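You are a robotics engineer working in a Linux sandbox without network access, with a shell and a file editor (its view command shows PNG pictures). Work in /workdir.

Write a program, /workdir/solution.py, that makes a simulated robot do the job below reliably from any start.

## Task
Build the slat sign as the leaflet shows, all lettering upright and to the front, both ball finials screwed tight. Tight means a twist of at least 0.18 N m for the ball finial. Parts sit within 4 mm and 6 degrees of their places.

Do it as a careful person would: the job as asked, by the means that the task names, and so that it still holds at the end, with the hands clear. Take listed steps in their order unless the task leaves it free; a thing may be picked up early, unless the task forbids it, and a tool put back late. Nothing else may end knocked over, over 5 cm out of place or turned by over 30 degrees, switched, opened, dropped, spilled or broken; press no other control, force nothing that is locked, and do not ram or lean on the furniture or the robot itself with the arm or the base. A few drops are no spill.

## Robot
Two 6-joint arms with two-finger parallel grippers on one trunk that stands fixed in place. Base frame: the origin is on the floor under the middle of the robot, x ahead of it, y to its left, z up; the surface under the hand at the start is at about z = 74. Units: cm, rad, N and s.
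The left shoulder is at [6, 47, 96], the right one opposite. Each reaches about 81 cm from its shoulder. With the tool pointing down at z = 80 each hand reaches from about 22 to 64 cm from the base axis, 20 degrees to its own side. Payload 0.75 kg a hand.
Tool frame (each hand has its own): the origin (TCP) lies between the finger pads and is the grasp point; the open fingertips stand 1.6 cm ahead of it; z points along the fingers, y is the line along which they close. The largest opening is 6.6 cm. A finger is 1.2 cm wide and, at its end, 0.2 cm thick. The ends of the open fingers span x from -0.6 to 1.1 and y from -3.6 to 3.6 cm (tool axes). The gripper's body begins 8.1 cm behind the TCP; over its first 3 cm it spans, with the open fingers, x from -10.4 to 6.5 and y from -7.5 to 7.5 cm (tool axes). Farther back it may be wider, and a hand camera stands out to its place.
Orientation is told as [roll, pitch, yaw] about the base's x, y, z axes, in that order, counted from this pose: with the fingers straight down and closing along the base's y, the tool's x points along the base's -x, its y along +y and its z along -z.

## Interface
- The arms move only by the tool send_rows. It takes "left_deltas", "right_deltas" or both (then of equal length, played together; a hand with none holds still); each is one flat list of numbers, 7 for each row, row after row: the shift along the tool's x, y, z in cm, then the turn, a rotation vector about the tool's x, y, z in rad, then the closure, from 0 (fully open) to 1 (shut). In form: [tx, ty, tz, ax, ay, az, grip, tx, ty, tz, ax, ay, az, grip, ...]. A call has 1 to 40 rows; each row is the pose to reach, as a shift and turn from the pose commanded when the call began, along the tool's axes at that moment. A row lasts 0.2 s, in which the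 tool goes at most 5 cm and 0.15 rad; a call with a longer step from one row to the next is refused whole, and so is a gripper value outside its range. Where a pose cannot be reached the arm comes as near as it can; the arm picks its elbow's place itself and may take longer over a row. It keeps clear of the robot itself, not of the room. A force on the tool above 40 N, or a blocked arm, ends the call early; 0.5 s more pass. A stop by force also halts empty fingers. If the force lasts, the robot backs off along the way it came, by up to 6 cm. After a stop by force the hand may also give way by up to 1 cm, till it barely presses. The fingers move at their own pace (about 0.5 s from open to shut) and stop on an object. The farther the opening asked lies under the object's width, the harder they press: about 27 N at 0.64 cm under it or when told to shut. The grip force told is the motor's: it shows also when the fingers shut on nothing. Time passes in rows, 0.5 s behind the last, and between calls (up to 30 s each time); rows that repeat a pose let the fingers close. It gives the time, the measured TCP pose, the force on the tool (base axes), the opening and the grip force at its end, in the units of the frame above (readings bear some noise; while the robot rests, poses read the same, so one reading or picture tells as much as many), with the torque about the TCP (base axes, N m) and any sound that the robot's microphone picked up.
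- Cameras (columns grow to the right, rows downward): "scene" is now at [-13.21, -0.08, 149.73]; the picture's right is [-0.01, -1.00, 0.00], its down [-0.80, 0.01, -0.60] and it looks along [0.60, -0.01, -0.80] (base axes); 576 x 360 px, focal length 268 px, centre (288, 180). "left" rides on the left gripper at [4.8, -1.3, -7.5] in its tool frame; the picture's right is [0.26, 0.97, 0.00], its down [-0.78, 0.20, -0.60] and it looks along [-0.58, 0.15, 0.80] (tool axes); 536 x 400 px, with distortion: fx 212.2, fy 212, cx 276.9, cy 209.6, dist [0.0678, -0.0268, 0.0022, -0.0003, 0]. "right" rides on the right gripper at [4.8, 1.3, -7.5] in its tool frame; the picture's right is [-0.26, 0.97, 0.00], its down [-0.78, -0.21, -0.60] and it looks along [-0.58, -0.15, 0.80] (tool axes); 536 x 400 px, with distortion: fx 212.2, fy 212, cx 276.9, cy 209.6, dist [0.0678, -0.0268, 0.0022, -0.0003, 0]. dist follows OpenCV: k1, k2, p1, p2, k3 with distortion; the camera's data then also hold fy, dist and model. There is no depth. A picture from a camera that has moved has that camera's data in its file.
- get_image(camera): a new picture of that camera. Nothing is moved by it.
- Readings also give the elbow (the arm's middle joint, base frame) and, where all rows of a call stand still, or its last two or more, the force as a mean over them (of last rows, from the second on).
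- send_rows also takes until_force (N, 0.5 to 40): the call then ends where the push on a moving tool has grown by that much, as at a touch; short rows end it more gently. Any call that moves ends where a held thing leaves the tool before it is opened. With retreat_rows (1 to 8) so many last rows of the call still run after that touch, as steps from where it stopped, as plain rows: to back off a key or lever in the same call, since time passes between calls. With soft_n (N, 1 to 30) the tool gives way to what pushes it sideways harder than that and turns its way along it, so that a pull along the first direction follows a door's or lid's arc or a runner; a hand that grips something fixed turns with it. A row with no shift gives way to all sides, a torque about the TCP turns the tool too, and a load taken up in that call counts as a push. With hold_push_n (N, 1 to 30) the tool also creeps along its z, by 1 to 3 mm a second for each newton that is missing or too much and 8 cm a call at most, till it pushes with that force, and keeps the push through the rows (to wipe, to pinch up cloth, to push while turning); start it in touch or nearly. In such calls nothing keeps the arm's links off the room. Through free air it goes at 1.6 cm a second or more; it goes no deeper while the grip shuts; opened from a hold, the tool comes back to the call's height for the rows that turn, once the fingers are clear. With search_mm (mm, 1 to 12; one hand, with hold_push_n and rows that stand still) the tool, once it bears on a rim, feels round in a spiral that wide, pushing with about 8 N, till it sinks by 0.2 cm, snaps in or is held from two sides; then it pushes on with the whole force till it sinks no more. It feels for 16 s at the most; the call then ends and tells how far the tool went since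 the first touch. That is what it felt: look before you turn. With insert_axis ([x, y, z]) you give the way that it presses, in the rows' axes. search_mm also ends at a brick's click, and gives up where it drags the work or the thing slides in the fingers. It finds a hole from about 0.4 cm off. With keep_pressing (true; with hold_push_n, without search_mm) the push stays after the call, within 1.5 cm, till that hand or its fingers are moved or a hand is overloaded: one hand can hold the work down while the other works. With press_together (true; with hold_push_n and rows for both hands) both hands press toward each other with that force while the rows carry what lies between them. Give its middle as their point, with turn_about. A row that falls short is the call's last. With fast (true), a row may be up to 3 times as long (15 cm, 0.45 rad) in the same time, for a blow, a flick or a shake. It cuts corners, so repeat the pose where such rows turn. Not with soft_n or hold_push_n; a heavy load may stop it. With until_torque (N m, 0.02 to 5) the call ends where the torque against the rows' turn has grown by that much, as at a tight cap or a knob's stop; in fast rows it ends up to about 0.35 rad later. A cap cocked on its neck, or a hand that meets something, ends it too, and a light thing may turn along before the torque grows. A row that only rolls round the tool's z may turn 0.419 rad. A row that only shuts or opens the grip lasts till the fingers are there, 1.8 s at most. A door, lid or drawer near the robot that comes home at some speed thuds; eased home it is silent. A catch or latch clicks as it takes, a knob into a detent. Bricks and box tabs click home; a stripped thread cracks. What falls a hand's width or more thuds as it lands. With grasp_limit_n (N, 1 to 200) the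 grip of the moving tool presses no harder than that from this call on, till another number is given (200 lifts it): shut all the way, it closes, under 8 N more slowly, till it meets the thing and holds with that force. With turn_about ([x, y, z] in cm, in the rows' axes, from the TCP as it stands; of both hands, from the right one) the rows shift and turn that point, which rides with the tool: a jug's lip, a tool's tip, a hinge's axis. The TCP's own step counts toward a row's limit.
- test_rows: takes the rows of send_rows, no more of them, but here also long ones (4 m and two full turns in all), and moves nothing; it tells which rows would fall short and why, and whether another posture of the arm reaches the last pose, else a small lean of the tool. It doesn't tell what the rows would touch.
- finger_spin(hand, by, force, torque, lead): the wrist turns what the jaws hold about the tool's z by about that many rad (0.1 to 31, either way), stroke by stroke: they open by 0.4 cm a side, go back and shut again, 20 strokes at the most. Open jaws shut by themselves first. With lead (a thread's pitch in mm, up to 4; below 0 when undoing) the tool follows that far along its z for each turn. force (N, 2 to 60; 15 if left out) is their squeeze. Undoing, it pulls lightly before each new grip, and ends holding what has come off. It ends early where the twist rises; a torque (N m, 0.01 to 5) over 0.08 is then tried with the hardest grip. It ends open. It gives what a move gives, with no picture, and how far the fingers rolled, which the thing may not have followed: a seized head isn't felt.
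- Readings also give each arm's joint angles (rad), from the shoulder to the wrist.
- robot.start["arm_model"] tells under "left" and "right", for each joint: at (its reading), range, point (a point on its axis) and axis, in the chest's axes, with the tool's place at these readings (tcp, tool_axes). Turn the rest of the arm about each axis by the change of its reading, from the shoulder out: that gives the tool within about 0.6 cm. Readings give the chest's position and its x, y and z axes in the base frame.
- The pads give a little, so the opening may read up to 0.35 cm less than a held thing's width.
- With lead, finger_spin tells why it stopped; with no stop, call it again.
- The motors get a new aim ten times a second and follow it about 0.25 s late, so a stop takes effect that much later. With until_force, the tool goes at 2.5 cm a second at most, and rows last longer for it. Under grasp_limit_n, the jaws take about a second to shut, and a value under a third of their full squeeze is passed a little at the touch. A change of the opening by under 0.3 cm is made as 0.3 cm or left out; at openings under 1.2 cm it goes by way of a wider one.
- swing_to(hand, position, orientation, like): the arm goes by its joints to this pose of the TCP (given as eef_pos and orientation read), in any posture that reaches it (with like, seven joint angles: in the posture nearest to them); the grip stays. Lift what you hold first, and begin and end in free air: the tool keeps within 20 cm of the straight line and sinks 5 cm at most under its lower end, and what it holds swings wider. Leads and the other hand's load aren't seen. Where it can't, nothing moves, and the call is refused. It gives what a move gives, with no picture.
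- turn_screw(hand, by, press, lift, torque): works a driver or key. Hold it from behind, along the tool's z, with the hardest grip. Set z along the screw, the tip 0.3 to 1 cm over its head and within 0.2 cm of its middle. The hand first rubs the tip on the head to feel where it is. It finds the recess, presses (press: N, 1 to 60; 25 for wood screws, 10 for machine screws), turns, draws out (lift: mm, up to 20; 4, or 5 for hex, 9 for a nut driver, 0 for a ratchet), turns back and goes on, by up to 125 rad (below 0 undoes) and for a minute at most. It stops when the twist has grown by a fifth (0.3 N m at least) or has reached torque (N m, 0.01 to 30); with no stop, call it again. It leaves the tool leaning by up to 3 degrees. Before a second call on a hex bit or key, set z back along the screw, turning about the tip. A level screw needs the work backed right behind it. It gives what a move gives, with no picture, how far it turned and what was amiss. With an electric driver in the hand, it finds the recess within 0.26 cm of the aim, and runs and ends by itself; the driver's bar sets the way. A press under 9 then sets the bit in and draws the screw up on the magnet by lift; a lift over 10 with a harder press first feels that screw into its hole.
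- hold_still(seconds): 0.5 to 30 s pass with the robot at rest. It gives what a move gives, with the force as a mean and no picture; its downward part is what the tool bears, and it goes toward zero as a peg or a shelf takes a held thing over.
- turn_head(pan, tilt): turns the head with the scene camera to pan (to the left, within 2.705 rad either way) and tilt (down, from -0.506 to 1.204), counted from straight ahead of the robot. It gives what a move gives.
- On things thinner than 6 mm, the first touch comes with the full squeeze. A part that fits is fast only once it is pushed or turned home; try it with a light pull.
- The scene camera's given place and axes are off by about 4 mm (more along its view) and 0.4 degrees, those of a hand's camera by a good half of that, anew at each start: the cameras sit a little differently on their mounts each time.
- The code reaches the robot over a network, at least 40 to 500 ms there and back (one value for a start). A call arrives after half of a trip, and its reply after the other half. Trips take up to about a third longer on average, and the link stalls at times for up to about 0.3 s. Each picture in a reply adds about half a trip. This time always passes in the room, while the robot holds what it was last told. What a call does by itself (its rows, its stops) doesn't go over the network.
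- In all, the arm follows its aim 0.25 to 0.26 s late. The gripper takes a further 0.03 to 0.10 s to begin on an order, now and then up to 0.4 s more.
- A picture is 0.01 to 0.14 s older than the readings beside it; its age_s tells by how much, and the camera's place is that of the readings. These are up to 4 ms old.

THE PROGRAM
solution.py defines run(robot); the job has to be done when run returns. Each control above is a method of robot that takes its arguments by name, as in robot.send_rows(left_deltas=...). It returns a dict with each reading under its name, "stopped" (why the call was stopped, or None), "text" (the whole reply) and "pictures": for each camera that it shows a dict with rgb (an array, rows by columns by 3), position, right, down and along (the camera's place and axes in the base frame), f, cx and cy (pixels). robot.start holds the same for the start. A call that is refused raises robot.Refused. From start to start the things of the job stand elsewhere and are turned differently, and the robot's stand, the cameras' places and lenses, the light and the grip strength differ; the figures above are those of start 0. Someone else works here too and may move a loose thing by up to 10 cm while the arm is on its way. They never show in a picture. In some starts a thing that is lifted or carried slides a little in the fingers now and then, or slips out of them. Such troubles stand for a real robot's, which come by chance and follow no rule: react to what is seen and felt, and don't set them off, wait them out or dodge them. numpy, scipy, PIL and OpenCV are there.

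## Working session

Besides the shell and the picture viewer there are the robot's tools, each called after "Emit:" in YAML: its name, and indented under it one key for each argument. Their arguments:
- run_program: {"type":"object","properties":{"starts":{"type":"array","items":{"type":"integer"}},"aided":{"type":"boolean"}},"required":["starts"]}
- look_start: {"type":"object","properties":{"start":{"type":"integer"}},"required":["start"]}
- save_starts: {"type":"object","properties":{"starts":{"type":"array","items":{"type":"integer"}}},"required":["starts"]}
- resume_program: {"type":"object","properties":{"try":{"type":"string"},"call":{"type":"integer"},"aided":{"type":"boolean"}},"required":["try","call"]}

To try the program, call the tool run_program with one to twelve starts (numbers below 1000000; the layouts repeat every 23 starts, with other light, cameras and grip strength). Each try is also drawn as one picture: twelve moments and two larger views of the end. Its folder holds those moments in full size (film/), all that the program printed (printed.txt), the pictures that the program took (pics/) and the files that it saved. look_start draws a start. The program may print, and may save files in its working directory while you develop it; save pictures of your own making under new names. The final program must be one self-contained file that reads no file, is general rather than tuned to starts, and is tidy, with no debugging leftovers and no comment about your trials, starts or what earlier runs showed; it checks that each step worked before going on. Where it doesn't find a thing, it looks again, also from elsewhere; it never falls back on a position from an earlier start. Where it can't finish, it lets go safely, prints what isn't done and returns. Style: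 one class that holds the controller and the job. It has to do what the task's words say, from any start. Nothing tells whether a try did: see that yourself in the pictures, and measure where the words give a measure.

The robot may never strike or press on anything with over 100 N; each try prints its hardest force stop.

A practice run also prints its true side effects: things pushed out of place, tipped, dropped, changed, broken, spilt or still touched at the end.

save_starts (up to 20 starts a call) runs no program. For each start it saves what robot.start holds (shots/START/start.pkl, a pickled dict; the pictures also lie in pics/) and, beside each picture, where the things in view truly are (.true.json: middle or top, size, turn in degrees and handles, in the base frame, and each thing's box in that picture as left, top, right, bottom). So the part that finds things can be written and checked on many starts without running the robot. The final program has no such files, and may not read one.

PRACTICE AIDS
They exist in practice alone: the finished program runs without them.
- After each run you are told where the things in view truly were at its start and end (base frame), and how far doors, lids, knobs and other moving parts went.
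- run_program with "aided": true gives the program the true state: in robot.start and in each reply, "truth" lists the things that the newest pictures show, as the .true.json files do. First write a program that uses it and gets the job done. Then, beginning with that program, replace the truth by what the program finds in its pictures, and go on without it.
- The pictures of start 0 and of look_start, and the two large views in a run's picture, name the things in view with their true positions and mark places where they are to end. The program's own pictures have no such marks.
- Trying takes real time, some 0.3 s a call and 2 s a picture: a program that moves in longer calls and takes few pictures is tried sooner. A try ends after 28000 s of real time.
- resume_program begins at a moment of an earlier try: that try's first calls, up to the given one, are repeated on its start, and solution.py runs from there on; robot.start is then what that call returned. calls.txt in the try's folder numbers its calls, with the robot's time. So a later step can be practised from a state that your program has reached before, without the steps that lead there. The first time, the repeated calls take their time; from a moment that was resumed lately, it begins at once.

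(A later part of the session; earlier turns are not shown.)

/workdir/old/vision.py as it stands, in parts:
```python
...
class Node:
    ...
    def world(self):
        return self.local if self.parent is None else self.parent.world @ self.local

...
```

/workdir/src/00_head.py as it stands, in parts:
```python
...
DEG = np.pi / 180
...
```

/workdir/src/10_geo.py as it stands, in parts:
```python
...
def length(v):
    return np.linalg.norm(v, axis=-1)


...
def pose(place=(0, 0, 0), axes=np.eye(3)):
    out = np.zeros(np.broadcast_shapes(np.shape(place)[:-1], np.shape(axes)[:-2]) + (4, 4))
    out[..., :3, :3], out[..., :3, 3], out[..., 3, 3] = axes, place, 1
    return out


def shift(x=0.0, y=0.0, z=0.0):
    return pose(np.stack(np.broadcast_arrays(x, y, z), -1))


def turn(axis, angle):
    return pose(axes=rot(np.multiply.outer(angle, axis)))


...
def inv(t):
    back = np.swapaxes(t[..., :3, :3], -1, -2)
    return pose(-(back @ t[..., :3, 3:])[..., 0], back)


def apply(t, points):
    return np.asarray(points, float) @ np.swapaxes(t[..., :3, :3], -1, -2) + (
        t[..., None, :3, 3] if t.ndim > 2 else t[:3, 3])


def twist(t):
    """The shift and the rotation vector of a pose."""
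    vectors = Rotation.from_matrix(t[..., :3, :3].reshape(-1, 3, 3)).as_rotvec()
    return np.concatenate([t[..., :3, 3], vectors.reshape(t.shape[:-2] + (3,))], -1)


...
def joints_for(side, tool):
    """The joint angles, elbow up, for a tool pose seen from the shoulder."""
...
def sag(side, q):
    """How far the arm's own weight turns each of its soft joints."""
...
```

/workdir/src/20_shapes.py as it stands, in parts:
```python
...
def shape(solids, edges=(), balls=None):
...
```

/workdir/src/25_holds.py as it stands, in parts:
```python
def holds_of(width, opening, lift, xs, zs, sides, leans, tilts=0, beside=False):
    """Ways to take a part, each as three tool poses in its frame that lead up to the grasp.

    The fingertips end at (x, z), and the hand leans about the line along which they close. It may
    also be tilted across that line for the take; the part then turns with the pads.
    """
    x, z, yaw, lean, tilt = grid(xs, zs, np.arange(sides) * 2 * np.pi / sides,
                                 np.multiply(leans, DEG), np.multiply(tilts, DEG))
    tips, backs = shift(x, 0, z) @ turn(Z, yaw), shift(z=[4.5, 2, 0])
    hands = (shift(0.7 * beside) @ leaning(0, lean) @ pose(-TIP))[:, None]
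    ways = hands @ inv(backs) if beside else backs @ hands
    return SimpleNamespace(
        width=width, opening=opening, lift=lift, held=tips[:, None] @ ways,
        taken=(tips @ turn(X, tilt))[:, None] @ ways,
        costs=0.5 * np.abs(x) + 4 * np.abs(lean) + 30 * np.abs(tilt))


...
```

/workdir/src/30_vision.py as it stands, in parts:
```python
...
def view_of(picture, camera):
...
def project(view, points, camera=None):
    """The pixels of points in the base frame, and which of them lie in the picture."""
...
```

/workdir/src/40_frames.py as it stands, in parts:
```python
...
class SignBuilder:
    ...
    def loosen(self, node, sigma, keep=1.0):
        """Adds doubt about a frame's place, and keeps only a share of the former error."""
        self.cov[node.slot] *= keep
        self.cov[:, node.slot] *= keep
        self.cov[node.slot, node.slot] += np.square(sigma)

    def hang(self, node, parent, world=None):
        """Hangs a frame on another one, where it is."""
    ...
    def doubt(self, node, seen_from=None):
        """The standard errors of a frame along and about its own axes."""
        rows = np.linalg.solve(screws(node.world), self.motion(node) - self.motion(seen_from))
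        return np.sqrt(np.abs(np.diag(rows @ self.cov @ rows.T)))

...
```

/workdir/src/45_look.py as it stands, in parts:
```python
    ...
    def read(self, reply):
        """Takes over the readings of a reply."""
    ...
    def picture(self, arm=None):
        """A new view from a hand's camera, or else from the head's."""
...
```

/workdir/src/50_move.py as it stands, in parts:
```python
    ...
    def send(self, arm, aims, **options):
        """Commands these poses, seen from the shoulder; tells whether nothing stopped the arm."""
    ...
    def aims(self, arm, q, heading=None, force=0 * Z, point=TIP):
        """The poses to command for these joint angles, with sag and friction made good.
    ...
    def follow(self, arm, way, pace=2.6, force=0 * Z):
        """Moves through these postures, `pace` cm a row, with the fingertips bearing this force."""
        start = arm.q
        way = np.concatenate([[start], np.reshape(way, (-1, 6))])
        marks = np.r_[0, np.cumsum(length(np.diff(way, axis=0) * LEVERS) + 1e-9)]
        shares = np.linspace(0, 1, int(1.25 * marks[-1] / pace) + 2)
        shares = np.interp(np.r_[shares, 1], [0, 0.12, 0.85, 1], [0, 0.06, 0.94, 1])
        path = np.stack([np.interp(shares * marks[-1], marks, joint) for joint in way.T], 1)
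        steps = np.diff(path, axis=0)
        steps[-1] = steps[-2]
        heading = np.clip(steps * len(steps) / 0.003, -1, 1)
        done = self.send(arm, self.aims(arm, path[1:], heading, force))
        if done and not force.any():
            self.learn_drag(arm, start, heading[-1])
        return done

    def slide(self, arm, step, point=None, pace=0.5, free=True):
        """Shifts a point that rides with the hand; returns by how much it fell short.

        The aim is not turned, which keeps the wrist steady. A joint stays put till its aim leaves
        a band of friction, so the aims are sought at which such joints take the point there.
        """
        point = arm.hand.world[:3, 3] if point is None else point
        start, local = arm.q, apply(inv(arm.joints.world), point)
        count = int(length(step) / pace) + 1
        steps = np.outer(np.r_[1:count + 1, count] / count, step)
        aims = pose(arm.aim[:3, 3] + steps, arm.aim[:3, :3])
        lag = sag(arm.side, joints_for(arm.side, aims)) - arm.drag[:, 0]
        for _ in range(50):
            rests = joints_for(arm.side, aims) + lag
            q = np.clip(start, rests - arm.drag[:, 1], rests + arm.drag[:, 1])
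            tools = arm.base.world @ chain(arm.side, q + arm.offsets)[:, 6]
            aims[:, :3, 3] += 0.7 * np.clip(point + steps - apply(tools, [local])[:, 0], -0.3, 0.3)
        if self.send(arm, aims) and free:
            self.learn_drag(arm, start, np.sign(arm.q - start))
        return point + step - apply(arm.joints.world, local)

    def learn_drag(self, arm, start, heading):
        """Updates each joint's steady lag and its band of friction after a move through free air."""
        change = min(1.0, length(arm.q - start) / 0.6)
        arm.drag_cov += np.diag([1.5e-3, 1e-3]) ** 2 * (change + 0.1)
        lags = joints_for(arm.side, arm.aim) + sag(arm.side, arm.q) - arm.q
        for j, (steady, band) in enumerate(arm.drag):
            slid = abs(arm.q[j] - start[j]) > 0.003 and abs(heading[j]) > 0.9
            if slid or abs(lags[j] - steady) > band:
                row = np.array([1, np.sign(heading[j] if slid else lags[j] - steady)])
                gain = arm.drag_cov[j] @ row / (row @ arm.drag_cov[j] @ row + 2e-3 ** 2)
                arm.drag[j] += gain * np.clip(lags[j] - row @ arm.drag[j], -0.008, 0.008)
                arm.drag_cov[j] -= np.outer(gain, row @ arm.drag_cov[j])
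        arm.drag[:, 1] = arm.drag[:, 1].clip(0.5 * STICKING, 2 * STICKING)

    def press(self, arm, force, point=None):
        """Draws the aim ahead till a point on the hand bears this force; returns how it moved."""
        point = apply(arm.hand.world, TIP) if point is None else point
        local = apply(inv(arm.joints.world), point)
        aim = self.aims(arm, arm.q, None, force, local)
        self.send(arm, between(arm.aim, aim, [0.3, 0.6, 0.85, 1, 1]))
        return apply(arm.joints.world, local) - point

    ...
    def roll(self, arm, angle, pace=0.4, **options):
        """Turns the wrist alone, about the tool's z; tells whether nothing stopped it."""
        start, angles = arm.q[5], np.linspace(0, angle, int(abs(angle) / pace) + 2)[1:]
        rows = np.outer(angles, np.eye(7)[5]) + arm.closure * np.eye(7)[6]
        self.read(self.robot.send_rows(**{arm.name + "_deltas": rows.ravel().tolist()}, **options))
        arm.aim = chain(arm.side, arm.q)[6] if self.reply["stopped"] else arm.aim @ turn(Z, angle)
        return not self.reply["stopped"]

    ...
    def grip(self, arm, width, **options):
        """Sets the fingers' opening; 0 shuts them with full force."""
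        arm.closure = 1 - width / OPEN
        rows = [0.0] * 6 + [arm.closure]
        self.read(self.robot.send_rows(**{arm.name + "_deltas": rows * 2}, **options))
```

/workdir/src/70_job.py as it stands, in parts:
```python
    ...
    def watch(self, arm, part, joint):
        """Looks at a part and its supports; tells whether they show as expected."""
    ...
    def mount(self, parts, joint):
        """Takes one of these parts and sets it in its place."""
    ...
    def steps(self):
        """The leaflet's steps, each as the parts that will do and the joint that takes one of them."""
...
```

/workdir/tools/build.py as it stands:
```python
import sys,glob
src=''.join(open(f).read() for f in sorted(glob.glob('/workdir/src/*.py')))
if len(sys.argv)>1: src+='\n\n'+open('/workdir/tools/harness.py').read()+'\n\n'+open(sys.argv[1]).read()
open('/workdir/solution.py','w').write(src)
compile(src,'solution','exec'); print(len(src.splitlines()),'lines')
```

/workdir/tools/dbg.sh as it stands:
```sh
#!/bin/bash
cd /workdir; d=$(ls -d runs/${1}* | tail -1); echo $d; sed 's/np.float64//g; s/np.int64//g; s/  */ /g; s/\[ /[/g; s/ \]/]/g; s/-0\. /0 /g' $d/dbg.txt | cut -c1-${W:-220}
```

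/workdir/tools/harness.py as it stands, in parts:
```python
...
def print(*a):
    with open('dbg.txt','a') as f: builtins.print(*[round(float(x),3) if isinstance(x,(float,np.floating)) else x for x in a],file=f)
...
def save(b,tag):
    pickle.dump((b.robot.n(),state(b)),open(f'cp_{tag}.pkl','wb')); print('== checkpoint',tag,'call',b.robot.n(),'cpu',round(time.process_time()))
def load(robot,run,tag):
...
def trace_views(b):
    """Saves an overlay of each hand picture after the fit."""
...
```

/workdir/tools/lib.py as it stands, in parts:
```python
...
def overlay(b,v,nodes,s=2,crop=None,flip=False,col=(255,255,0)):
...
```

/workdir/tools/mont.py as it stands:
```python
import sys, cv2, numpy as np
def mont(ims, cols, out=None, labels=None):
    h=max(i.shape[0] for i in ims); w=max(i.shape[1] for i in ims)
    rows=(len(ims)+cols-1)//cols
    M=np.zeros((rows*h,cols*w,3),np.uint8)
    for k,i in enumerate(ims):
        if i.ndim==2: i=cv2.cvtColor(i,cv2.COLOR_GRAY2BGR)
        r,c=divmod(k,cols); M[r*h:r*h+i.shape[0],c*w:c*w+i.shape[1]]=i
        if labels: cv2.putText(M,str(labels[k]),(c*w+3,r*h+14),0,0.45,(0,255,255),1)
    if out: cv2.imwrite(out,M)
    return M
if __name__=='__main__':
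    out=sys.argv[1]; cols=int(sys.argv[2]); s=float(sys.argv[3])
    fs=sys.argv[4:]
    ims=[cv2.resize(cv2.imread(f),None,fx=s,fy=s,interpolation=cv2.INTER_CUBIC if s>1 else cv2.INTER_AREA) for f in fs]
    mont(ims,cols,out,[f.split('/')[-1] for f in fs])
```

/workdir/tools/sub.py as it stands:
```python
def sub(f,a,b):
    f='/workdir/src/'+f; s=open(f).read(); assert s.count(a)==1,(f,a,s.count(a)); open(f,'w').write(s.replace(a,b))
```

```bash
cd /workdir && W=700 tools/dbg.sh
```

```text
runs/030_start0
# 702 seen 3 [[0.04, -0.08, 0.66]] [0.63 0.4 0.56]
0 [0.07 0.02 0.09 0.01] -0.08 2.44 miss [0.61 0.35 0.85] [([27.8, -1.1, 75.8], -85.0, 0)] [0.3, 1.7, 2.1]
# 709 seen 3 [[0.06, -0.09, 0.61]] [0.6 0.38 0.57]
1 [0.08 0.01 0.09 0.02] -0.03 2.7 miss [-0.22 0.01 -0.05] [([27.8, -1.1, 75.8], -85.0, 0)] [1.1, 2.4, 1.5]
# 716 seen 3 [[0.07, -0.1, 0.54]] [0.57 0.37 0.57]
2 [0.08 0.02 0.1 0.02] -0.09 2.52 miss [0.39 0.17 0.13] [([27.8, -1.1, 75.8], -85.0, 0)] [-0.3, -1.2, -1.7]
# 719 send_rows STOPPED stopped in row 7 (right hand): the held thing left the tool; the commanded pose is now the measured one
# 719 send_rows stopped in row 7 (right hand): the held thing left the tool; the commanded pose is now the measured one
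# 723 seen 0 [[0.07, -0.1, 0.54]] [0.64 0.48 1.6]
3 [0.01 0. 0.09 0.02] -0.04 0.0 miss [-1.12 0.74 -0.43] [([28.2, -1.1, 75.8], -83.0, 0)] [-2.8, -2.9, -1.0]
# 730 seen 0 [[0.07, -0.1, 0.54]] [0.71 0.57 2.2]
4 [0.08 0.02 0.08 0.01] -0.09 2.68 miss [0.24 -0.4 -0.9] [([28.2, -1.1, 75.8], -83.0, 0)] [-0.8, -1.6, -0.6]
# 737 seen 0 [[0.07, -0.1, 0.54]] [0.77 0.64 2.66]
5 [0.03 0.02 0.08 0.01] -0.05 2.68 miss [-0.13 -0.15 -0.27] [([28.2, -1.1, 75.8], -83.0, 0)] [1.0, 2.7, 0.5]
# 744 seen 0 [[0.07, -0.1, 0.54]] [0.83 0.71 3.05]
6 [0.1 0.01 0.11 0.02] -0.04 2.68 miss [0.28 -0.22 0.08] [([28.2, -1.1, 75.8], -83.0, 0)] [1.0, 0.5, 1.1]
# 751 seen 0 [[0.07, -0.1, 0.54]] [0.88 0.77 3.4]
7 [0.13 0.01 0.12 0.01] -0.06 2.72 miss [-0.22 0.01 -0.45] [([28.2, -1.1, 75.8], -83.0, 0)] [-2.4, -5.0, -2.2]
# 754 send_rows STOPPED stopped in row 7 (right hand): the held thing left the tool; the commanded pose is now the measured one
# 754 send_rows stopped in row 7 (right hand): the held thing left the tool; the commanded pose is now the measured one
# 758 seen 0 [[0.07, -0.1, 0.54]] [0.93 0.82 3.72]
8 [0.02 0. 0.12 0.02] -0.03 0.0 miss [-0.72 0.95 -0.8] [([28.8, -1.3, 75.8], -80.0, 0)] [1.9, 4.2, 1.6]
# 761 send_rows STOPPED stopped in row 7 (right hand): the held thing left the tool; the commanded pose is now the measured one
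# 761 send_rows stopped in row 7 (right hand): the held thing left the tool; the commanded pose is now the measured one
# 765 seen 0 [[0.07, -0.1, 0.54]] [0.98 0.88 4.01]
9 [0.09 0. 0.09 0.01] -0.12 0.0 miss [0.4 -0.65 -1.04] [([29.5, -1.5, 75.9], -82.0, 1)] [-3.6, -3.3, -0.8]
# 772 seen 0 [[0.07, -0.1, 0.54]] [1.02 0.93 4.28]
10 [0.06 0.01 0.06 0.01] -0.18 0.0 miss [-2.47 2.42 -2.08] [([29.6, -1.1, 76.2], -81.0, 2)] [3.6, -12.6, 11.0]
# 779 seen 0 [[0.07, -0.1, 0.54]] [1.07 0.97 4.54]
11 [0.07 0.01 0.08 0.02] -0.19 0.0 miss [-2.73 2.23 -1.41] [([29.6, -1.0, 76.3], -80.0, 3)] [6.0, -12.8, 16.4]
== checkpoint near call 781 cpu 3
calls 781 cpu 3
```

```bash
cd /workdir && python - <<'E'
import pickle,numpy as np
np.set_printoptions(precision=3,suppress=True,linewidth=200)
L=pickle.load(open('runs/030_start0/log.pkl','rb'))
for i,(n,kw,r) in enumerate(L[:26]):
    if n!='get_image':
        d=np.reshape(kw.get('right_deltas',[0]*7),(-1,7))
        print(697+i,len(d),d[-1].round(2),r['clock'],np.array(r['right_joint angles'])[[0,1,3,4,5,6]],r['right_eef_pos'],r['right_ft_force'],r['right_grip_width'])
E
```

```text
697 1 [0 0 0 0 0 0 0] 1488.3 [ 1.054  0.265  1.408 -0.07   1.48  -2.21 ] [28.53, -10.13, 100.36] [-1.7, -1.7, 3.3] 2.44
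698 6 [0.   0.   0.   0.   0.   2.21 1.  ] 1490.2 [ 1.054  0.265  1.41  -0.072  1.477 -0.017] [28.6, -10.04, 100.33] [3.1, 3.5, 6.7] 2.44
699 7 [0.  0.  0.  0.  0.  2.8 1. ] 1492.3 [ 1.054  0.267  1.41  -0.068  1.48   2.787] [28.52, -10.15, 100.26] [0.3, 0.0, 4.1] 2.44
700 2 [0.   0.   0.   0.   0.   0.   0.36] 1493.5 [ 1.054  0.267  1.417 -0.07   1.475  2.798] [28.54, -10.24, 100.06] [-0.5, -0.1, 0.3] 4.22
701 14 [ 0.    0.    0.    0.    0.   -5.6   0.36] 1496.9 [ 1.054  0.271  1.419 -0.072  1.475 -2.786] [28.54, -10.22, 99.83] [0.3, 1.7, 2.1] 4.22
703 4 [ 0.95  0.43 -0.91  0.    0.    0.    0.36] 1498.5 [ 1.044  0.284  1.37  -0.072  1.51  -2.817] [29.13, -10.07, 100.66] [-2.9, -3.8, -2.5] 4.22
704 2 [0. 0. 0. 0. 0. 0. 1.] 1500.7 [ 1.044  0.29   1.361 -0.072  1.52  -2.817] [29.15, -10.04, 100.7] [-3.1, -3.7, 0.5] 2.7
705 8 [0.   0.   0.   0.   0.   2.82 1.  ] 1503.1 [ 1.044  0.293  1.358 -0.07   1.524 -0.016] [29.13, -10.02, 100.68] [-3.0, -5.6, 0.7] 2.72
706 7 [0.  0.  0.  0.  0.  2.8 1. ] 1505.1 [ 1.044  0.293  1.358 -0.07   1.515  2.779] [29.23, -9.86, 100.68] [-2.0, -2.6, -0.7] 2.7
707 2 [0.   0.   0.   0.   0.   0.   0.36] 1506.3 [ 1.044  0.293  1.356 -0.07   1.522  2.791] [29.19, -9.94, 100.72] [-3.5, -4.3, -0.9] 4.2
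708 14 [ 0.    0.    0.    0.    0.   -5.6   0.36] 1509.7 [ 1.042  0.295  1.356 -0.073  1.513 -2.787] [29.37, -9.84, 100.68] [1.1, 2.4, 1.5] 4.2
710 2 [-0.53 -0.39 -0.22  0.    0.    0.    0.36] 1511.0 [ 1.049  0.293  1.367 -0.073  1.513 -2.794] [29.05, -9.94, 100.42] [4.9, 4.8, 1.0] 4.2
711 2 [0. 0. 0. 0. 0. 0. 1.] 1513.2 [ 1.049  0.293  1.37  -0.072  1.515 -2.794] [28.92, -9.99, 100.36] [3.5, 5.2, 0.4] 2.54
712 7 [0.   0.   0.   0.   0.   2.79 1.  ] 1515.2 [ 1.051  0.293  1.37  -0.07   1.518 -0.019] [28.81, -9.99, 100.37] [2.1, 2.1, 0.3] 2.52
713 7 [0.  0.  0.  0.  0.  2.8 1. ] 1517.2 [ 1.051  0.293  1.37  -0.068  1.518  2.78 ] [28.75, -9.93, 100.38] [-0.1, -0.3, 0.7] 2.52
714 2 [0.   0.   0.   0.   0.   0.   0.36] 1518.3 [ 1.051  0.291  1.368 -0.068  1.52   2.791] [28.74, -9.96, 100.4] [-0.7, -0.8, -1.8] 4.22
715 14 [ 0.    0.    0.    0.    0.   -5.6   0.36] 1521.7 [ 1.051  0.291  1.368 -0.072  1.52  -2.789] [28.8, -9.99, 100.43] [-0.3, -1.2, -1.7] 4.22
717 2 [0.73 0.29 0.4  0.   0.   0.   0.36] 1523.0 [ 1.047  0.298  1.354 -0.072  1.518 -2.808] [29.16, -9.79, 100.56] [-3.0, -4.3, -1.8] 4.22
718 2 [0. 0. 0. 0. 0. 0. 1.] 1525.0 [ 1.042  0.302  1.349 -0.07   1.517 -2.812] [29.4, -9.7, 100.53] [-2.1, -2.6, -0.2] 2.64
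719 8 [0.   0.   0.   0.   0.   2.81 1.  ] 1527.9 [ 1.014  0.3    1.346 -0.091  1.541 -0.731] [30.59, -10.97, 100.8] [-0.6, -5.1, -1.0] 0.0
720 9 [0.   0.   0.   0.   0.   3.53 1.  ] 1530.3 [ 1.028  0.295  1.344 -0.084  1.532  2.78 ] [30.04, -10.4, 100.99] [-1.2, 0.2, 2.4] 0.0
721 2 [0.   0.   0.   0.   0.   0.   0.36] 1531.9 [ 1.03   0.295  1.344 -0.082  1.536  2.794] [29.89, -10.39, 101.03] [-3.7, -3.2, -0.3] 4.18
722 14 [ 0.    0.    0.    0.    0.   -5.6   0.36] 1535.3 [ 1.023  0.295  1.344 -0.087  1.532 -2.786] [30.27, -10.56, 101.01] [-2.8, -2.9, -1.0] 4.2
```

```bash
cd /workdir && cat > tmp/q4.py <<'E'
import sys; sys.path.insert(0,'tools')
from lib import *
for run,tag in (('028','over'),('028','on'),('029','pressed')):
    b=load(run,tag); a=b.right
    print(twist(a.grasp.rest),twist(a.hand.rest),twist(inv(a.hand.world)@a.held.world)[:3],a.hand.world[:3,3],a.held.world[:3,3],a.offsets/DEG,a.base.world[:3,3],a.hand.world[:3,2],a.held.world[:3,2])
L=pickle.load(open('runs/030_start0/log.pkl','rb'))
ims=[]
b=load('028','on'); L0=pickle.load(open('runs/028_start0/log.pkl','rb'))
pic=[r for n,kw,r in L0 if n=='get_image' and 'left' in r['pictures']][-1]['pictures']['left']; pic=dict(pic,rgb=cv2.imdecode(pic['rgb'],1))
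v=view_of(pic,b.left.camera)
ims.append(overlay(b,v,[b.right.held,*b.right.fingers,b.rail],4,(190,0,380,190)))
ims.append(cv2.resize(cv2.imread('runs/030_start0/v0702.jpg')[0:380,380:760],None,fx=2,fy=2))
mont(ims,2,'tmp/m.png')
E
python tmp/q4.py
```

```text
[0.47 0.08 1.41 0.02 0.01 0.  ] [ 0.05  0.03 -0.02 -0.   -0.    0.  ] [ 0.54 -0.18  2.14] [ 28.04 -10.09 101.3 ] [28.55 -9.89 99.16] [-0.65 -0.06 -0.35  3.27 -0.32  0.69] [  5.9  -47.44  95.95] [-0.   -0.02 -1.  ] [0. 0. 1.]
[0.48 0.07 1.37 0.02 0.01 0.  ] [ 0.05  0.03 -0.04 -0.   -0.    0.  ] [ 0.56 -0.2   2.1 ] [ 28.03 -10.08 100.52] [28.58 -9.86 98.41] [-0.65 -0.06 -0.35  3.28 -0.32  0.69] [  5.9  -47.45  95.95] [ 0.   -0.01 -1.  ] [-0.01 -0.01  1.  ]
[0.49 0.07 1.36 0.02 0.01 0.  ] [ 0.05  0.03 -0.05 -0.   -0.    0.  ] [ 0.57 -0.2   2.09] [ 28.06 -10.09 100.53] [28.62 -9.85 98.44] [-0.65 -0.06 -0.35  3.28 -0.32  0.69] [  5.9  -47.45  95.95] [ 0.01 -0.01 -1.  ] [-0.01 -0.01  1.  ]
```

View /workdir/tmp/m.png

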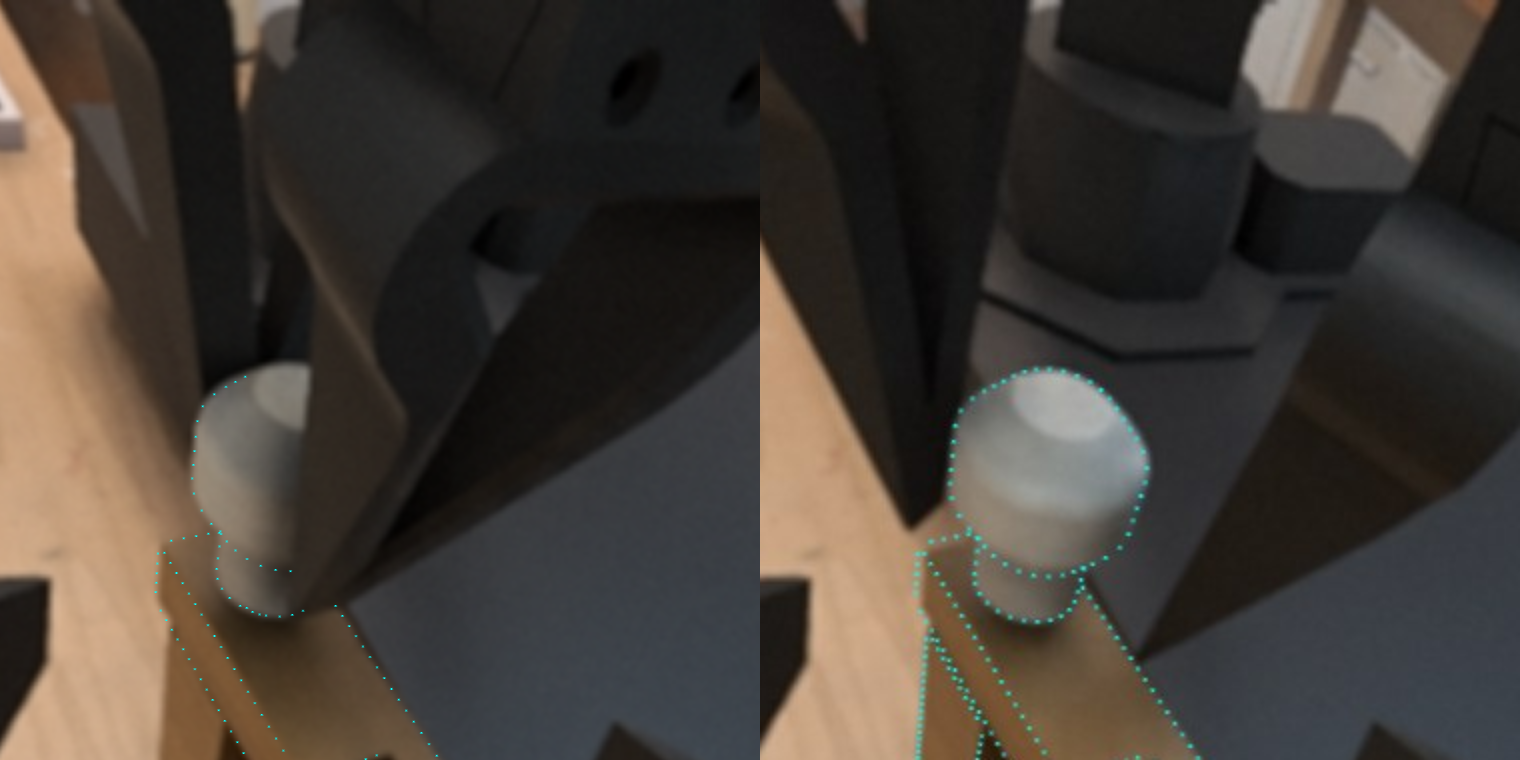

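```bash
cd /workdir && cat > tmp/q4.py <<'E'
import sys; sys.path.insert(0,'tools')
from lib import *
L=pickle.load(open('runs/030_start0/log.pkl','rb'))
def dec(r):
    r=dict(r); r['pictures']={k:dict(p,rgb=cv2.imdecode(p['rgb'],1)) for k,p in r['pictures'].items()}; return r
b=load('029','pressed'); a=b.right; part=a.held; b.hang(part,None); a.held=None; ims=[]
for i,(n,kw,r) in enumerate(L[1:21],698):
    if n=='get_image':
        b.robot.pic=dec(r)['pictures']['left']; v=b.picture(b.left)
        im=overlay(b,v,[part,b.rail],3,(190,0,400,200))
        for f in a.fingers:
            for p in project(v,apply(f.world,f.shape.points[:6]))[0]: cv2.circle(im,tuple(((p+.5-(190,0))*3).astype(int)),2,(0,0,255),-1)
        ims.append(im); print(i,a.hand.world[:3,3],a.q)
    else: b.read(r)
mont(ims,3,'tmp/m.png')
print(twist(inv(a.lens)@a.mount.rest), b.doubt(a.mount,a.hand), b.doubt(a.hand,b.rail))
E
python tmp/q4.py
```

```text
702 [ 28.01 -10.15  99.94] [ 1.05  0.27  1.42 -0.07  1.47 -2.79]
709 [ 28.85  -9.77 100.79] [ 1.04  0.3   1.36 -0.07  1.51 -2.79]
716 [ 28.27  -9.92 100.54] [ 1.05  0.29  1.37 -0.07  1.52 -2.79]
[-0.26  0.17  0.12 -0.    0.    0.01] [0.02 0.02 0.02 0.   0.   0.  ] [0.08 0.08 0.08 0.   0.   0.  ]
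```

View /workdir/tmp/m.png

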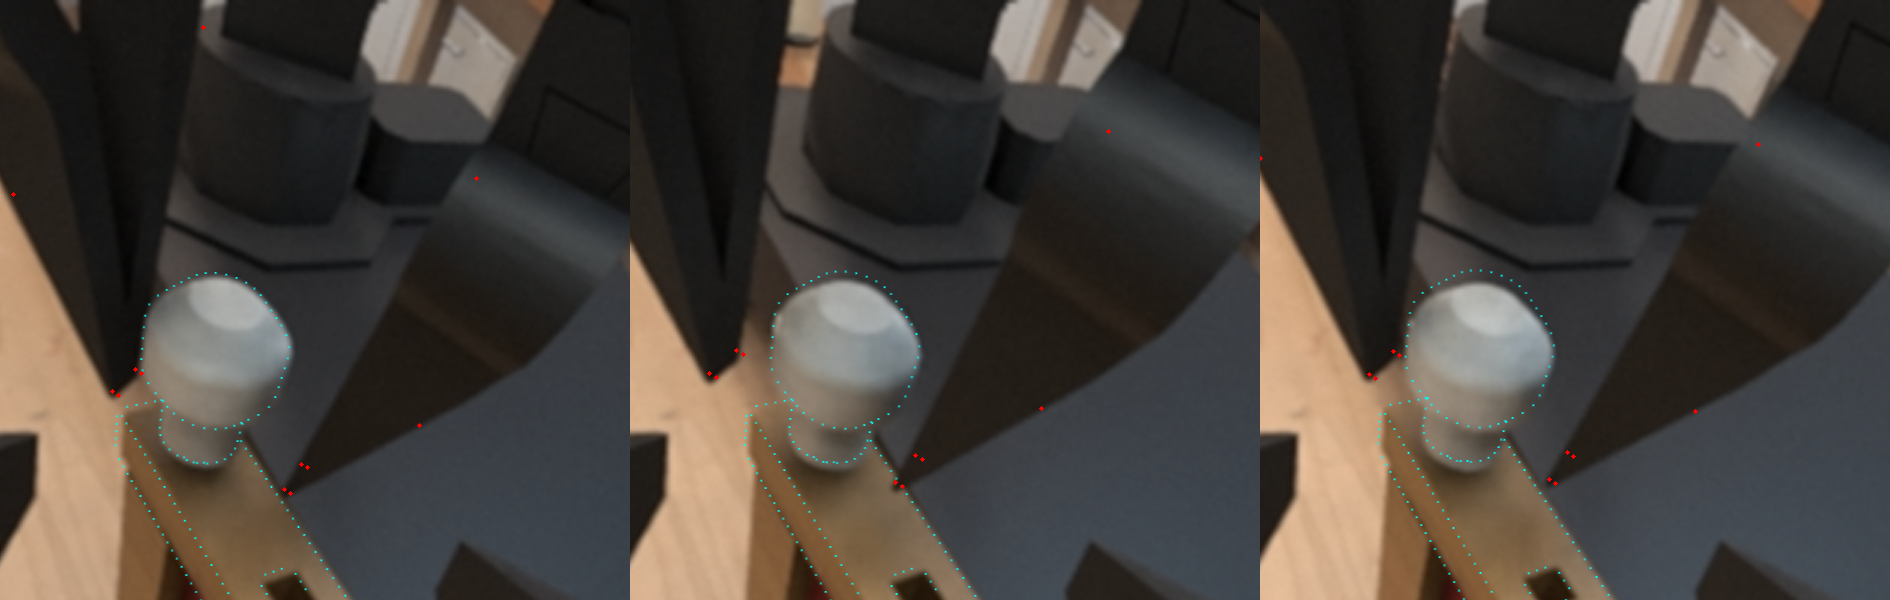

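```bash
cd /workdir && python - <<'E'
import sys; sys.path.insert(0,'tools')
from sub import sub
sub('25_holds.py','tips, backs = shift(x, 0, z) @ turn(Z, yaw), shift','tips, backs = turn(Z, yaw) @ shift(x, 0, z), shift')
sub('50_move.py','''        if self.send(arm, aims) and free:
            self.learn_drag(arm, start, np.sign(arm.q - start))
        return''','''        eased = pose(self.aims(arm, q[-1], 0)[:3, 3], arm.aim[:3, :3])
        if self.send(arm, [*aims, aims[-1], aims[-1], eased] if free else aims) and free:
            self.learn_drag(arm, start, np.sign(arm.q - start), aims[-1])
        return''')
sub('50_move.py','def learn_drag(self, arm, start, heading):','def learn_drag(self, arm, start, heading, aim):')
sub('50_move.py','lags = joints_for(arm.side, arm.aim) + sag','lags = joints_for(arm.side, aim) + sag')
sub('50_move.py','self.learn_drag(arm, start, heading[-1])','self.learn_drag(arm, start, heading[-1], arm.aim)')
E
cat > tmp/x4.py <<'E'
def fin(b):
    return [(t['centre'],t['yaw'],t['tilt']) for t in b.robot.truth if t['name'] in('sign foot',)]
def main(robot):
    b=load(robot,'029_start0','pressed'); trace_views(b)
    for k,(parts,joint) in enumerate(b.steps()):
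        if k>=13 and joint.parent.world[1,3]<0: break
    arm=b.right; part=arm.held; joint.way=pose(axes=(inv(joint.seat())@part.world)[:3,:3])
    b.hang(part,joint.parent); arm.held=None; b.press(arm,0*Z)
    for stroke in range(12):
        b.grip(arm,4.4); b.roll(arm,-2.8-joints_for(arm.side,arm.aim)[5]); t0=b.reply['right_torque'][2]
        arm.drag[:5,0]+=.7*(joints_for(arm.side, arm.aim) + sag(arm.side, arm.q) - arm.q-arm.drag[:,0])[:5]
        b.loosen(part,[.02,.02,.12,.003,.003,0]); b.watch(arm.other,part,joint)
        ms=[]
        for _ in range(3):
            miss=apply(part.world,2.3*Z)-arm.hand.world[:3,3]; ms.append(miss)
            if length(miss*(1,1,.5))<.1: break
            b.slide(arm,miss)
        b.grip(arm,0,grasp_limit_n=12)
        h=(inv(joint.seat())@part.world)[2,3]
        if h<.17: break
        out=[]
        for goal in (0,2.8):
            b.roll(arm,goal-joints_for(arm.side,arm.aim)[5]); out+=[b.reply['right_torque'][2],*(apply(part.world,2.3*Z)-arm.hand.world[:3,3])]
        print(stroke,np.array(out),t0,arm.width,'miss',*ms,fin(b))
    save(b,'near')
    for i in range(14):
        b.roll(arm,.4); b.picture(arm.other); print(arm.q[5],b.reply['right_torque'],b.reply['right_grasp_force'],joints_for(arm.side,arm.aim)[5]-arm.q[5],fin(b))
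E
python tools/build.py tmp/x4.py
```

```text
1830 lines
```

Emit:
resume_program:
  try: "029_start0"
  call: 697
  aided: true

```text
start 0: the program ran to its end; ended at 1492 s after 4 calls; force stops 0; side effects: none; picture: runs/031_start0/film.png
truly, at the start (base frame, cm): sign foot middle [63.0, -7.2, 75.8], turned -77.0 degrees; grooved post middle [66.1, 19.7, 86.5], turned -79.0 degrees; grooved post middle [67.6, 11.8, 86.5], turned 101.0 degrees; spacer strip middle [37.9, -31.7, 75.6], turned -87.0 degrees; green slat middle [46.9, 15.3, 75.9], turned -80.0 degrees; spacer strip middle [41.8, -31.5, 75.6], turned -87.0 degrees; blue slat middle [35.1, 13.3, 75.9], turned -80.0 degrees; spacer strip middle [45.7, -31.2, 75.6], turned -87.0 degrees; white slat middle [50.8, 16.0, 75.9], turned -80.0 degrees; spacer strip middle [49.6, -31.0, 75.6], turned -87.0 degrees; yellow slat middle [39.0, 14.0, 75.9], turned -80.0 degrees; spacer strip middle [53.5, -30.8, 75.6], turned -87.0 degrees; red slat middle [42.9, 14.7, 75.9], turned -80.0 degrees; cross rail middle [50.2, -6.5, 74.7], turned -99.0 degrees; red star middle [64.0, -33.4, 77.3], turned -77.0 degrees; white star middle [65.6, -40.2, 77.3], turned -77.0 degrees
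truly, at the end (base frame, cm): sign foot middle [27.8, -1.1, 75.8], turned -85.0 degrees; grooved post middle [27.0, 7.7, 86.9], turned -85.0 degrees; grooved post middle [28.6, -10.0, 86.9], turned 95.0 degrees; spacer strip middle [27.9, -1.2, 92.7], turned -85.0 degrees; green slat middle [27.8, -1.1, 79.8], turned -85.0 degrees; spacer strip middle [27.8, -1.2, 89.0], turned -85.0 degrees; blue slat middle [27.8, -1.2, 83.5], turned -85.0 degrees; spacer strip middle [27.8, -1.2, 85.3], turned -85.0 degrees; white slat middle [27.8, -1.2, 87.2], turned -85.0 degrees; spacer strip middle [27.9, -1.1, 81.7], turned -85.0 degrees; yellow slat middle [27.8, -1.2, 90.9], turned -85.0 degrees; spacer strip middle [27.8, -1.1, 78.0], turned 95.0 degrees; red slat middle [27.8, -1.2, 94.6], turned -85.0 degrees; cross rail middle [27.7, -1.2, 97.1], turned -85.0 degrees; red star middle [64.0, -33.4, 77.3], turned -77.0 degrees; white star middle [65.6, -40.2, 77.3], turned -77.0 degrees
72, in joints_for
    x, y, z = np.moveaxis(tool[..., :3, 3] - HAND * tool[..., :3, 2], -1, 0)
                          ~~~~^^^^^^^^^^^^
TypeError: list indices must be integers or slices, not tuple
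```

```bash
cd /workdir && W=700 tools/dbg.sh
```

```text
runs/031_start0
# 701 seen 3 [[0.04, -0.08, 0.76]] [0.63 0.39 0.54]
Traceback (most recent call last):
 File "solution.py", line 1793, in run
 try: main(r)
 ~~~~^^^
 File "solution.py", line 1820, in main
 b.slide(arm,miss)
 ~~~~~~~^^^^^^^^^^
 File "solution.py", line 1182, in slide
 if self.send(arm, [*aims, aims[-1], aims[-1], eased] if free else aims) and free:
 ~~~~~~~~~^^^^^^^^^^^^^^^^^^^^^^^^^^^^^^^^^^^^^^^^^^^^^^^^^^^^^^^^^^^
 File "solution.py", line 1121, in send
 require(leeway(joints_for(arm.side, aims)).min() > -0.07, "a move is out of reach")
 ~~~~~~~~~~^^^^^^^^^^^^^^^^
 File "solution.py", line 172, in joints_for
 x, y, z = np.moveaxis(tool[..., :3, 3] - HAND * tool[..., :3, 2], -1, 0)
 ~~~~^^^^^^^^^^^^
TypeError: list indices must be integers or slices, not tuple

calls 701 cpu 0
```

```bash
cd /workdir && sed -i 's/self.send(arm, \[\*aims, aims\[-1\], aims\[-1\], eased\] if free else aims)/self.send(arm, np.array([*aims, aims[-1], aims[-1], eased]) if free else aims)/' src/50_move.py && python tools/build.py tmp/x4.py
```

```text
1830 lines
```

Emit:
resume_program:
  try: "029_start0"
  call: 697
  aided: true

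```text
start 0: the program ran to its end; ended at 1681 s after 123 calls; force stops 0; side effects: slat finial1 is still touched; picture: runs/032_start0/film.png
truly, at the start (base frame, cm): sign foot middle [63.0, -7.2, 75.8], turned -77.0 degrees; grooved post middle [66.1, 19.7, 86.5], turned -79.0 degrees; grooved post middle [67.6, 11.8, 86.5], turned 101.0 degrees; spacer strip middle [37.9, -31.7, 75.6], turned -87.0 degrees; green slat middle [46.9, 15.3, 75.9], turned -80.0 degrees; spacer strip middle [41.8, -31.5, 75.6], turned -87.0 degrees; blue slat middle [35.1, 13.3, 75.9], turned -80.0 degrees; spacer strip middle [45.7, -31.2, 75.6], turned -87.0 degrees; white slat middle [50.8, 16.0, 75.9], turned -80.0 degrees; spacer strip middle [49.6, -31.0, 75.6], turned -87.0 degrees; yellow slat middle [39.0, 14.0, 75.9], turned -80.0 degrees; spacer strip middle [53.5, -30.8, 75.6], turned -87.0 degrees; red slat middle [42.9, 14.7, 75.9], turned -80.0 degrees; cross rail middle [50.2, -6.5, 74.7], turned -99.0 degrees; red star middle [64.0, -33.4, 77.3], turned -77.0 degrees; white star middle [65.6, -40.2, 77.3], turned -77.0 degrees
truly, at the end (base frame, cm): sign foot middle [29.7, 2.2, 75.8], turned -86.0 degrees; grooved post middle [28.9, 11.0, 86.9], turned -86.0 degrees; grooved post middle [30.1, -6.7, 86.9], turned 93.0 degrees; spacer strip middle [29.3, 2.1, 92.7], turned -86.0 degrees; green slat middle [29.6, 2.1, 79.9], turned -86.0 degrees; spacer strip middle [29.4, 2.1, 89.1], turned -86.0 degrees; blue slat middle [29.6, 2.1, 83.5], turned -86.0 degrees; spacer strip middle [29.5, 2.1, 85.4], turned -86.0 degrees; white slat middle [29.5, 2.1, 87.2], turned -86.0 degrees; spacer strip middle [29.6, 2.1, 81.7], turned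 -86.0 degrees; yellow slat middle [29.4, 2.1, 90.9], turned -86.0 degrees; spacer strip middle [29.7, 2.1, 78.0], turned 94.0 degrees; red slat middle [29.3, 2.1, 94.6], turned -86.0 degrees; cross rail middle [29.2, 2.1, 97.1], turned -86.0 degrees; red star middle [64.0, -33.4, 77.3], turned -77.0 degrees; white star middle [65.6, -40.2, 77.3], turned -77.0 degrees
```

```bash
cd /workdir && W=700 tools/dbg.sh
```

```text
runs/032_start0
# 701 seen 3 [[0.03, -0.08, 0.76]] [0.62 0.39 0.54]
0 [0.1 0.11 0.11 0.02 0.06 0.14 -0.01 0.06] -0.05 2.56 miss [0.6 0.25 0.29] [0.09 0.13 -0.06] [0.03 0.01 -0.01] [([27.8, -1.1, 75.8], -85.0, 0)]
# 709 seen 3 [[0.05, -0.09, 0.71]] [0.57 0.36 0.54]
1 [0.09 0.06 0.1 -0.02 0.06 0.08 -0.01 -0.03] -0.04 2.66 miss [0.01 -0.02 -0.02] [([27.8, -1.1, 75.8], -85.0, 0)]
# 715 seen 3 [[0.06, -0.09, 0.64]] [0.55 0.35 0.55]
2 [0.1 -0.04 0.1 0.01 0.08 0.01 0.12 0.] -0.07 2.68 miss [0.08 0.04 -0.16] [-0.12 0. -0.09] [0.03 0.14 0.15] [([27.8, -1.1, 75.8], -85.0, 0)]
# 724 seen 3 [[0.07, -0.09, 0.57]] [0.53 0.35 0.56]
3 [0.11 -0.02 0.07 -0.07 0.1 -0.03 0. -0.07] -0.04 2.68 miss [-0.04 0.11 -0.11] [-0.04 0. 0.] [([27.8, -1.1, 75.8], -85.0, 0)]
# 731 seen 3 [[0.08, -0.1, 0.51]] [0.52 0.35 0.57]
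4 [0.11 0.03 0.1 0.13 0.15 0.07 0.13 0.14] -0.06 2.54 miss [-0.05 -0.13 -0.13] [0.01 0.01 0.15] [([27.8, -1.1, 75.8], -85.0, 0)]
# 738 seen 3 [[0.08, -0.1, 0.42]] [0.51 0.34 0.57]
5 [0.08 -0.02 0.07 0.01 0.12 0.03 0.08 0.] -0.04 2.68 miss [0.08 0.02 0.02] [([27.8, -1.1, 75.8], -85.0, 0)]
# 744 seen 3 [[0.09, -0.1, 0.35]] [0.51 0.35 0.59]
# 747 send_rows STOPPED stopped in row 8 (right hand): the held thing left the tool; the commanded pose is now the measured one
# 747 send_rows stopped in row 8 (right hand): the held thing left the tool; the commanded pose is now the measured one
6 [0.13 0.06 0.09 -0.15 -0.03 0.2 -0.44 -0.28] -0.07 0.08 miss [0.06 0.03 -0.11] [([28.9, -1.6, 75.8], -92.0, 0)]
# 750 seen 0 [[0.09, -0.1, 0.35]] [0.55 0.4 1.34]
# 751 send_rows STOPPED stopped in row 8 (right hand): the arm was blocked (hand on something outside); the commanded pose is now the measured one
# 751 send_rows stops so far: 1 | stopped in row 8 (right hand): the arm was blocked (hand on something outside); the commanded pose is now the measured one
# 752 send_rows STOPPED stopped in row 11 (right hand): the arm was blocked (hand on something outside); the commanded pose is now the measured one
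# 752 send_rows stops so far: 2 | stopped in row 11 (right hand): the arm was blocked (hand on something outside); the commanded pose is now the measured one
# 753 send_rows STOPPED stopped in row 11 (right hand): the arm was blocked (hand on something outside); the commanded pose is now the measured one
# 753 send_rows stops so far: 3 | stopped in row 11 (right hand): the arm was blocked (hand on something outside); the commanded pose is now the measured one
# 754 send_rows stops so far: 3
# 755 send_rows stops so far: 3
# 756 send_rows stops so far: 3
7 [0.06 -2.89 2.6 -1.27 0.09 -2.92 2.68 -1.2] -0.34 0.0 miss [-4.24 2.98 -0.83] [-4.49 3.33 -0.78] [-3.87 3.41 -1.07] [([30.5, -0.9, 75.8], -83.0, 0)]
# 757 send_rows stops so far: 3
# 758 send_rows stops so far: 3
# 759 seen 0 [[0.09, -0.1, 0.35]] [0.59 0.45 1.8]
# 760 send_rows stops so far: 3
# 761 send_rows stops so far: 3
# 762 send_rows stops so far: 3
# 763 send_rows stops so far: 3
# 764 send_rows stops so far: 3
# 765 send_rows stops so far: 3
8 [-0.01 0.31 0.09 -0.48 0.27 0.13 0.63 -1.06] -0.09 0.0 miss [-3.46 2.86 -1.72] [-2.5 2.3 -1.75] [-2.34 2.27 -1.78] [([28.2, -0.3, 76.2], -95.0, 2)]
# 766 send_rows stops so far: 3
# 767 send_rows stops so far: 3
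# 768 seen 0 [[0.09, -0.1, 0.35]] [0.62 0.49 2.16]
# 769 send_rows stops so far: 3
# 770 send_rows stops so far: 3
# 771 send_rows stops so far: 3
# 772 send_rows stops so far: 3
# 773 send_rows stops so far: 3
# 774 send_rows stops so far: 3
9 [0.03 2.31 -0.92 0.22 0.07 3.06 -1.67 0.57] -0.25 0.0 miss [-1.41 0.92 -0.28] [-1.07 0.79 -0.07] [-1.02 0.75 -0.06] [([28.2, 1.4, 75.8], -95.0, 0)]
# 775 send_rows stops so far: 3
# 776 send_rows stops so far: 3
# 777 seen 0 [[0.09, -0.1, 0.35]] [0.65 0.53 2.47]
# 778 send_rows stops so far: 3
# 779 send_rows stops so far: 3
# 780 send_rows stops so far: 3
# 781 send_rows stops so far: 3
# 782 send_rows stops so far: 3
# 783 send_rows stops so far: 3
10 [0.01 2.08 -1.24 1.3 0.14 2.26 -1.54 1.41] 0.11 0.0 miss [1.2 -0.43 -0.93] [0.2 -0.36 -0.77] [0.06 -0.32 -0.74] [([28.8, 1.7, 75.8], -91.0, 0)]
# 784 send_rows stops so far: 3
# 785 send_rows STOPPED stopped in row 10 (right hand): the arm was blocked (hand on the other arm); the commanded pose is now the measured one
# 785 send_rows stops so far: 4 | stopped in row 10 (right hand): the arm was blocked (hand on the other arm); the commanded pose is now the measured one
# 786 seen 0 [[0.09, -0.1, 0.35]] [0.68 0.57 2.75]
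# 787 send_rows stops so far: 4
# 788 send_rows stops so far: 4
# 789 send_rows stops so far: 4
# 790 send_rows stops so far: 4
# 791 send_rows stops so far: 4
# 792 send_rows stops so far: 4
11 [0.1 -0.28 -0.27 0.22 0.06 -0.28 -0.26 0.38] 0.04 0.0 miss [-3.89 2.46 -0.09] [-2.47 1.29 0.21] [-1.95 1.14 0.2] [([29.7, 2.2, 75.8], -86.0, 0)]
== checkpoint near call 792 cpu 3
# 793 send_rows right hand out of reach, approached as far as the arm can: row 2 (row 2: joint 6 at its end (1 is at the shoulder); short by 0.1 cm and 0.192 rad) | stops so far: 4
3.057 [-0.02, 0.05, 0.03] 21.4 -6.14 [([29.7, 2.2, 75.8], -86.0, 0)]
# 795 send_rows right hand out of reach, approached as far as the arm can: row 1 (row 1: joint 6 at its end (1 is at the shoulder); short by 0.1 cm and 0.192 rad) | stops so far: 4
3.054 [0.04, -0.03, 0.06] 20.5 -5.738 [([29.7, 2.2, 75.8], -86.0, 0)]
# 797 send_rows right hand out of reach, approached as far as the arm can: row 1 (row 1: joint 6 at its end (1 is at the shoulder); short by 0.1 cm and 0.192 rad) | stops so far: 4
3.058 [0.01, -0.04, 0.08] 21.2 -5.342 [([29.7, 2.2, 75.8], -86.0, 0)]
# 799 send_rows right hand out of reach, approached as far as the arm can: row 1 (row 1: joint 6 at its end (1 is at the shoulder); short by 0.1 cm and 0.192 rad) | stops so far: 4
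3.059 [0.03, -0.04, 0.02] 21.3 -4.942 [([29.7, 2.2, 75.8], -86.0, 0)]
# 801 send_rows right hand out of reach, approached as far as the arm can: row 1 (row 1: joint 6 at its end (1 is at the shoulder); short by 0.1 cm and 0.192 rad) | stops so far: 4
3.059 [0.02, -0.06, 0.02] 21.2 -4.542 [([29.7, 2.2, 75.8], -86.0, 0)]
# 803 send_rows right hand out of reach, approached as far as the arm can: row 1 (row 1: joint 6 at its end (1 is at the shoulder); short by 0.1 cm and 0.192 rad) | stops so far: 4
3.059 [0.04, -0.02, -0.03] 20.9 -4.143 [([29.7, 2.2, 75.8], -86.0, 0)]
# 805 send_rows right hand out of reach, approached as far as the arm can: row 1 (row 1: joint 6 at its end (1 is at the shoulder); short by 0.1 cm and 0.192 rad) | stops so far: 4
3.057 [-0.04, -0.02, -0.04] 21.3 -3.74 [([29.7, 2.2, 75.8], -86.0, 0)]
# 807 send_rows right hand out of reach, approached as far as the arm can: row 1 (row 1: joint 6 at its end (1 is at the shoulder); short by 0.1 cm and 0.192 rad) | stops so far: 4
3.057 [-0.04, 0.01, 0.0] 21.2 -3.341 [([29.7, 2.2, 75.8], -86.0, 0)]
# 809 send_rows right hand out of reach, approached as far as the arm can: row 1 (row 1: joint 6 at its end (1 is at the shoulder); short by 0.1 cm and 0.192 rad) | stops so far: 4
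3.058 [0.01, -0.02, -0.01] 21.2 -2.941 [([29.7, 2.2, 75.8], -86.0, 0)]
# 811 send_rows right hand out of reach, approached as far as the arm can: row 1 (row 1: joint 6 at its end (1 is at the shoulder); short by 0.1 cm and 0.192 rad) | stops so far: 4
3.058 [0.04, -0.03, 0.0] 21.6 -2.542 [([29.7, 2.2, 75.8], -86.0, 0)]
# 813 send_rows right hand out of reach, approached as far as the arm can: row 1 (row 1: joint 6 at its end (1 is at the shoulder); short by 0.1 cm and 0.192 rad) | stops so far: 4
3.058 [-0.05, 0.03, -0.02] 20.6 -2.141 [([29.7, 2.2, 75.8], -86.0, 0)]
# 815 send_rows right hand out of reach, approached as far as the arm can: row 1 (row 1: joint 6 at its end (1 is at the shoulder); short by 0.1 cm and 0.192 rad) | stops so far: 4
3.059 [0.04, -0.03, 0.05] 21.1 -1.742 [([29.7, 2.2, 75.8], -86.0, 0)]
# 817 send_rows right hand out of reach, approached as far as the arm can: row 1 (row 1: joint 6 at its end (1 is at the shoulder); short by 0.1 cm and 0.192 rad) | stops so far: 4
3.058 [0.01, -0.01, 0.04] 20.6 -1.342 [([29.7, 2.2, 75.8], -86.0, 0)]
# 819 send_rows right hand out of reach, approached as far as the arm can: row 1 (row 1: joint 6 at its end (1 is at the shoulder); short by 0.1 cm and 0.192 rad) | stops so far: 4
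3.058 [-0.04, -0.03, 0.02] 21.5 -0.941 [([29.7, 2.2, 75.8], -86.0, 0)]
calls 820 cpu 3
```

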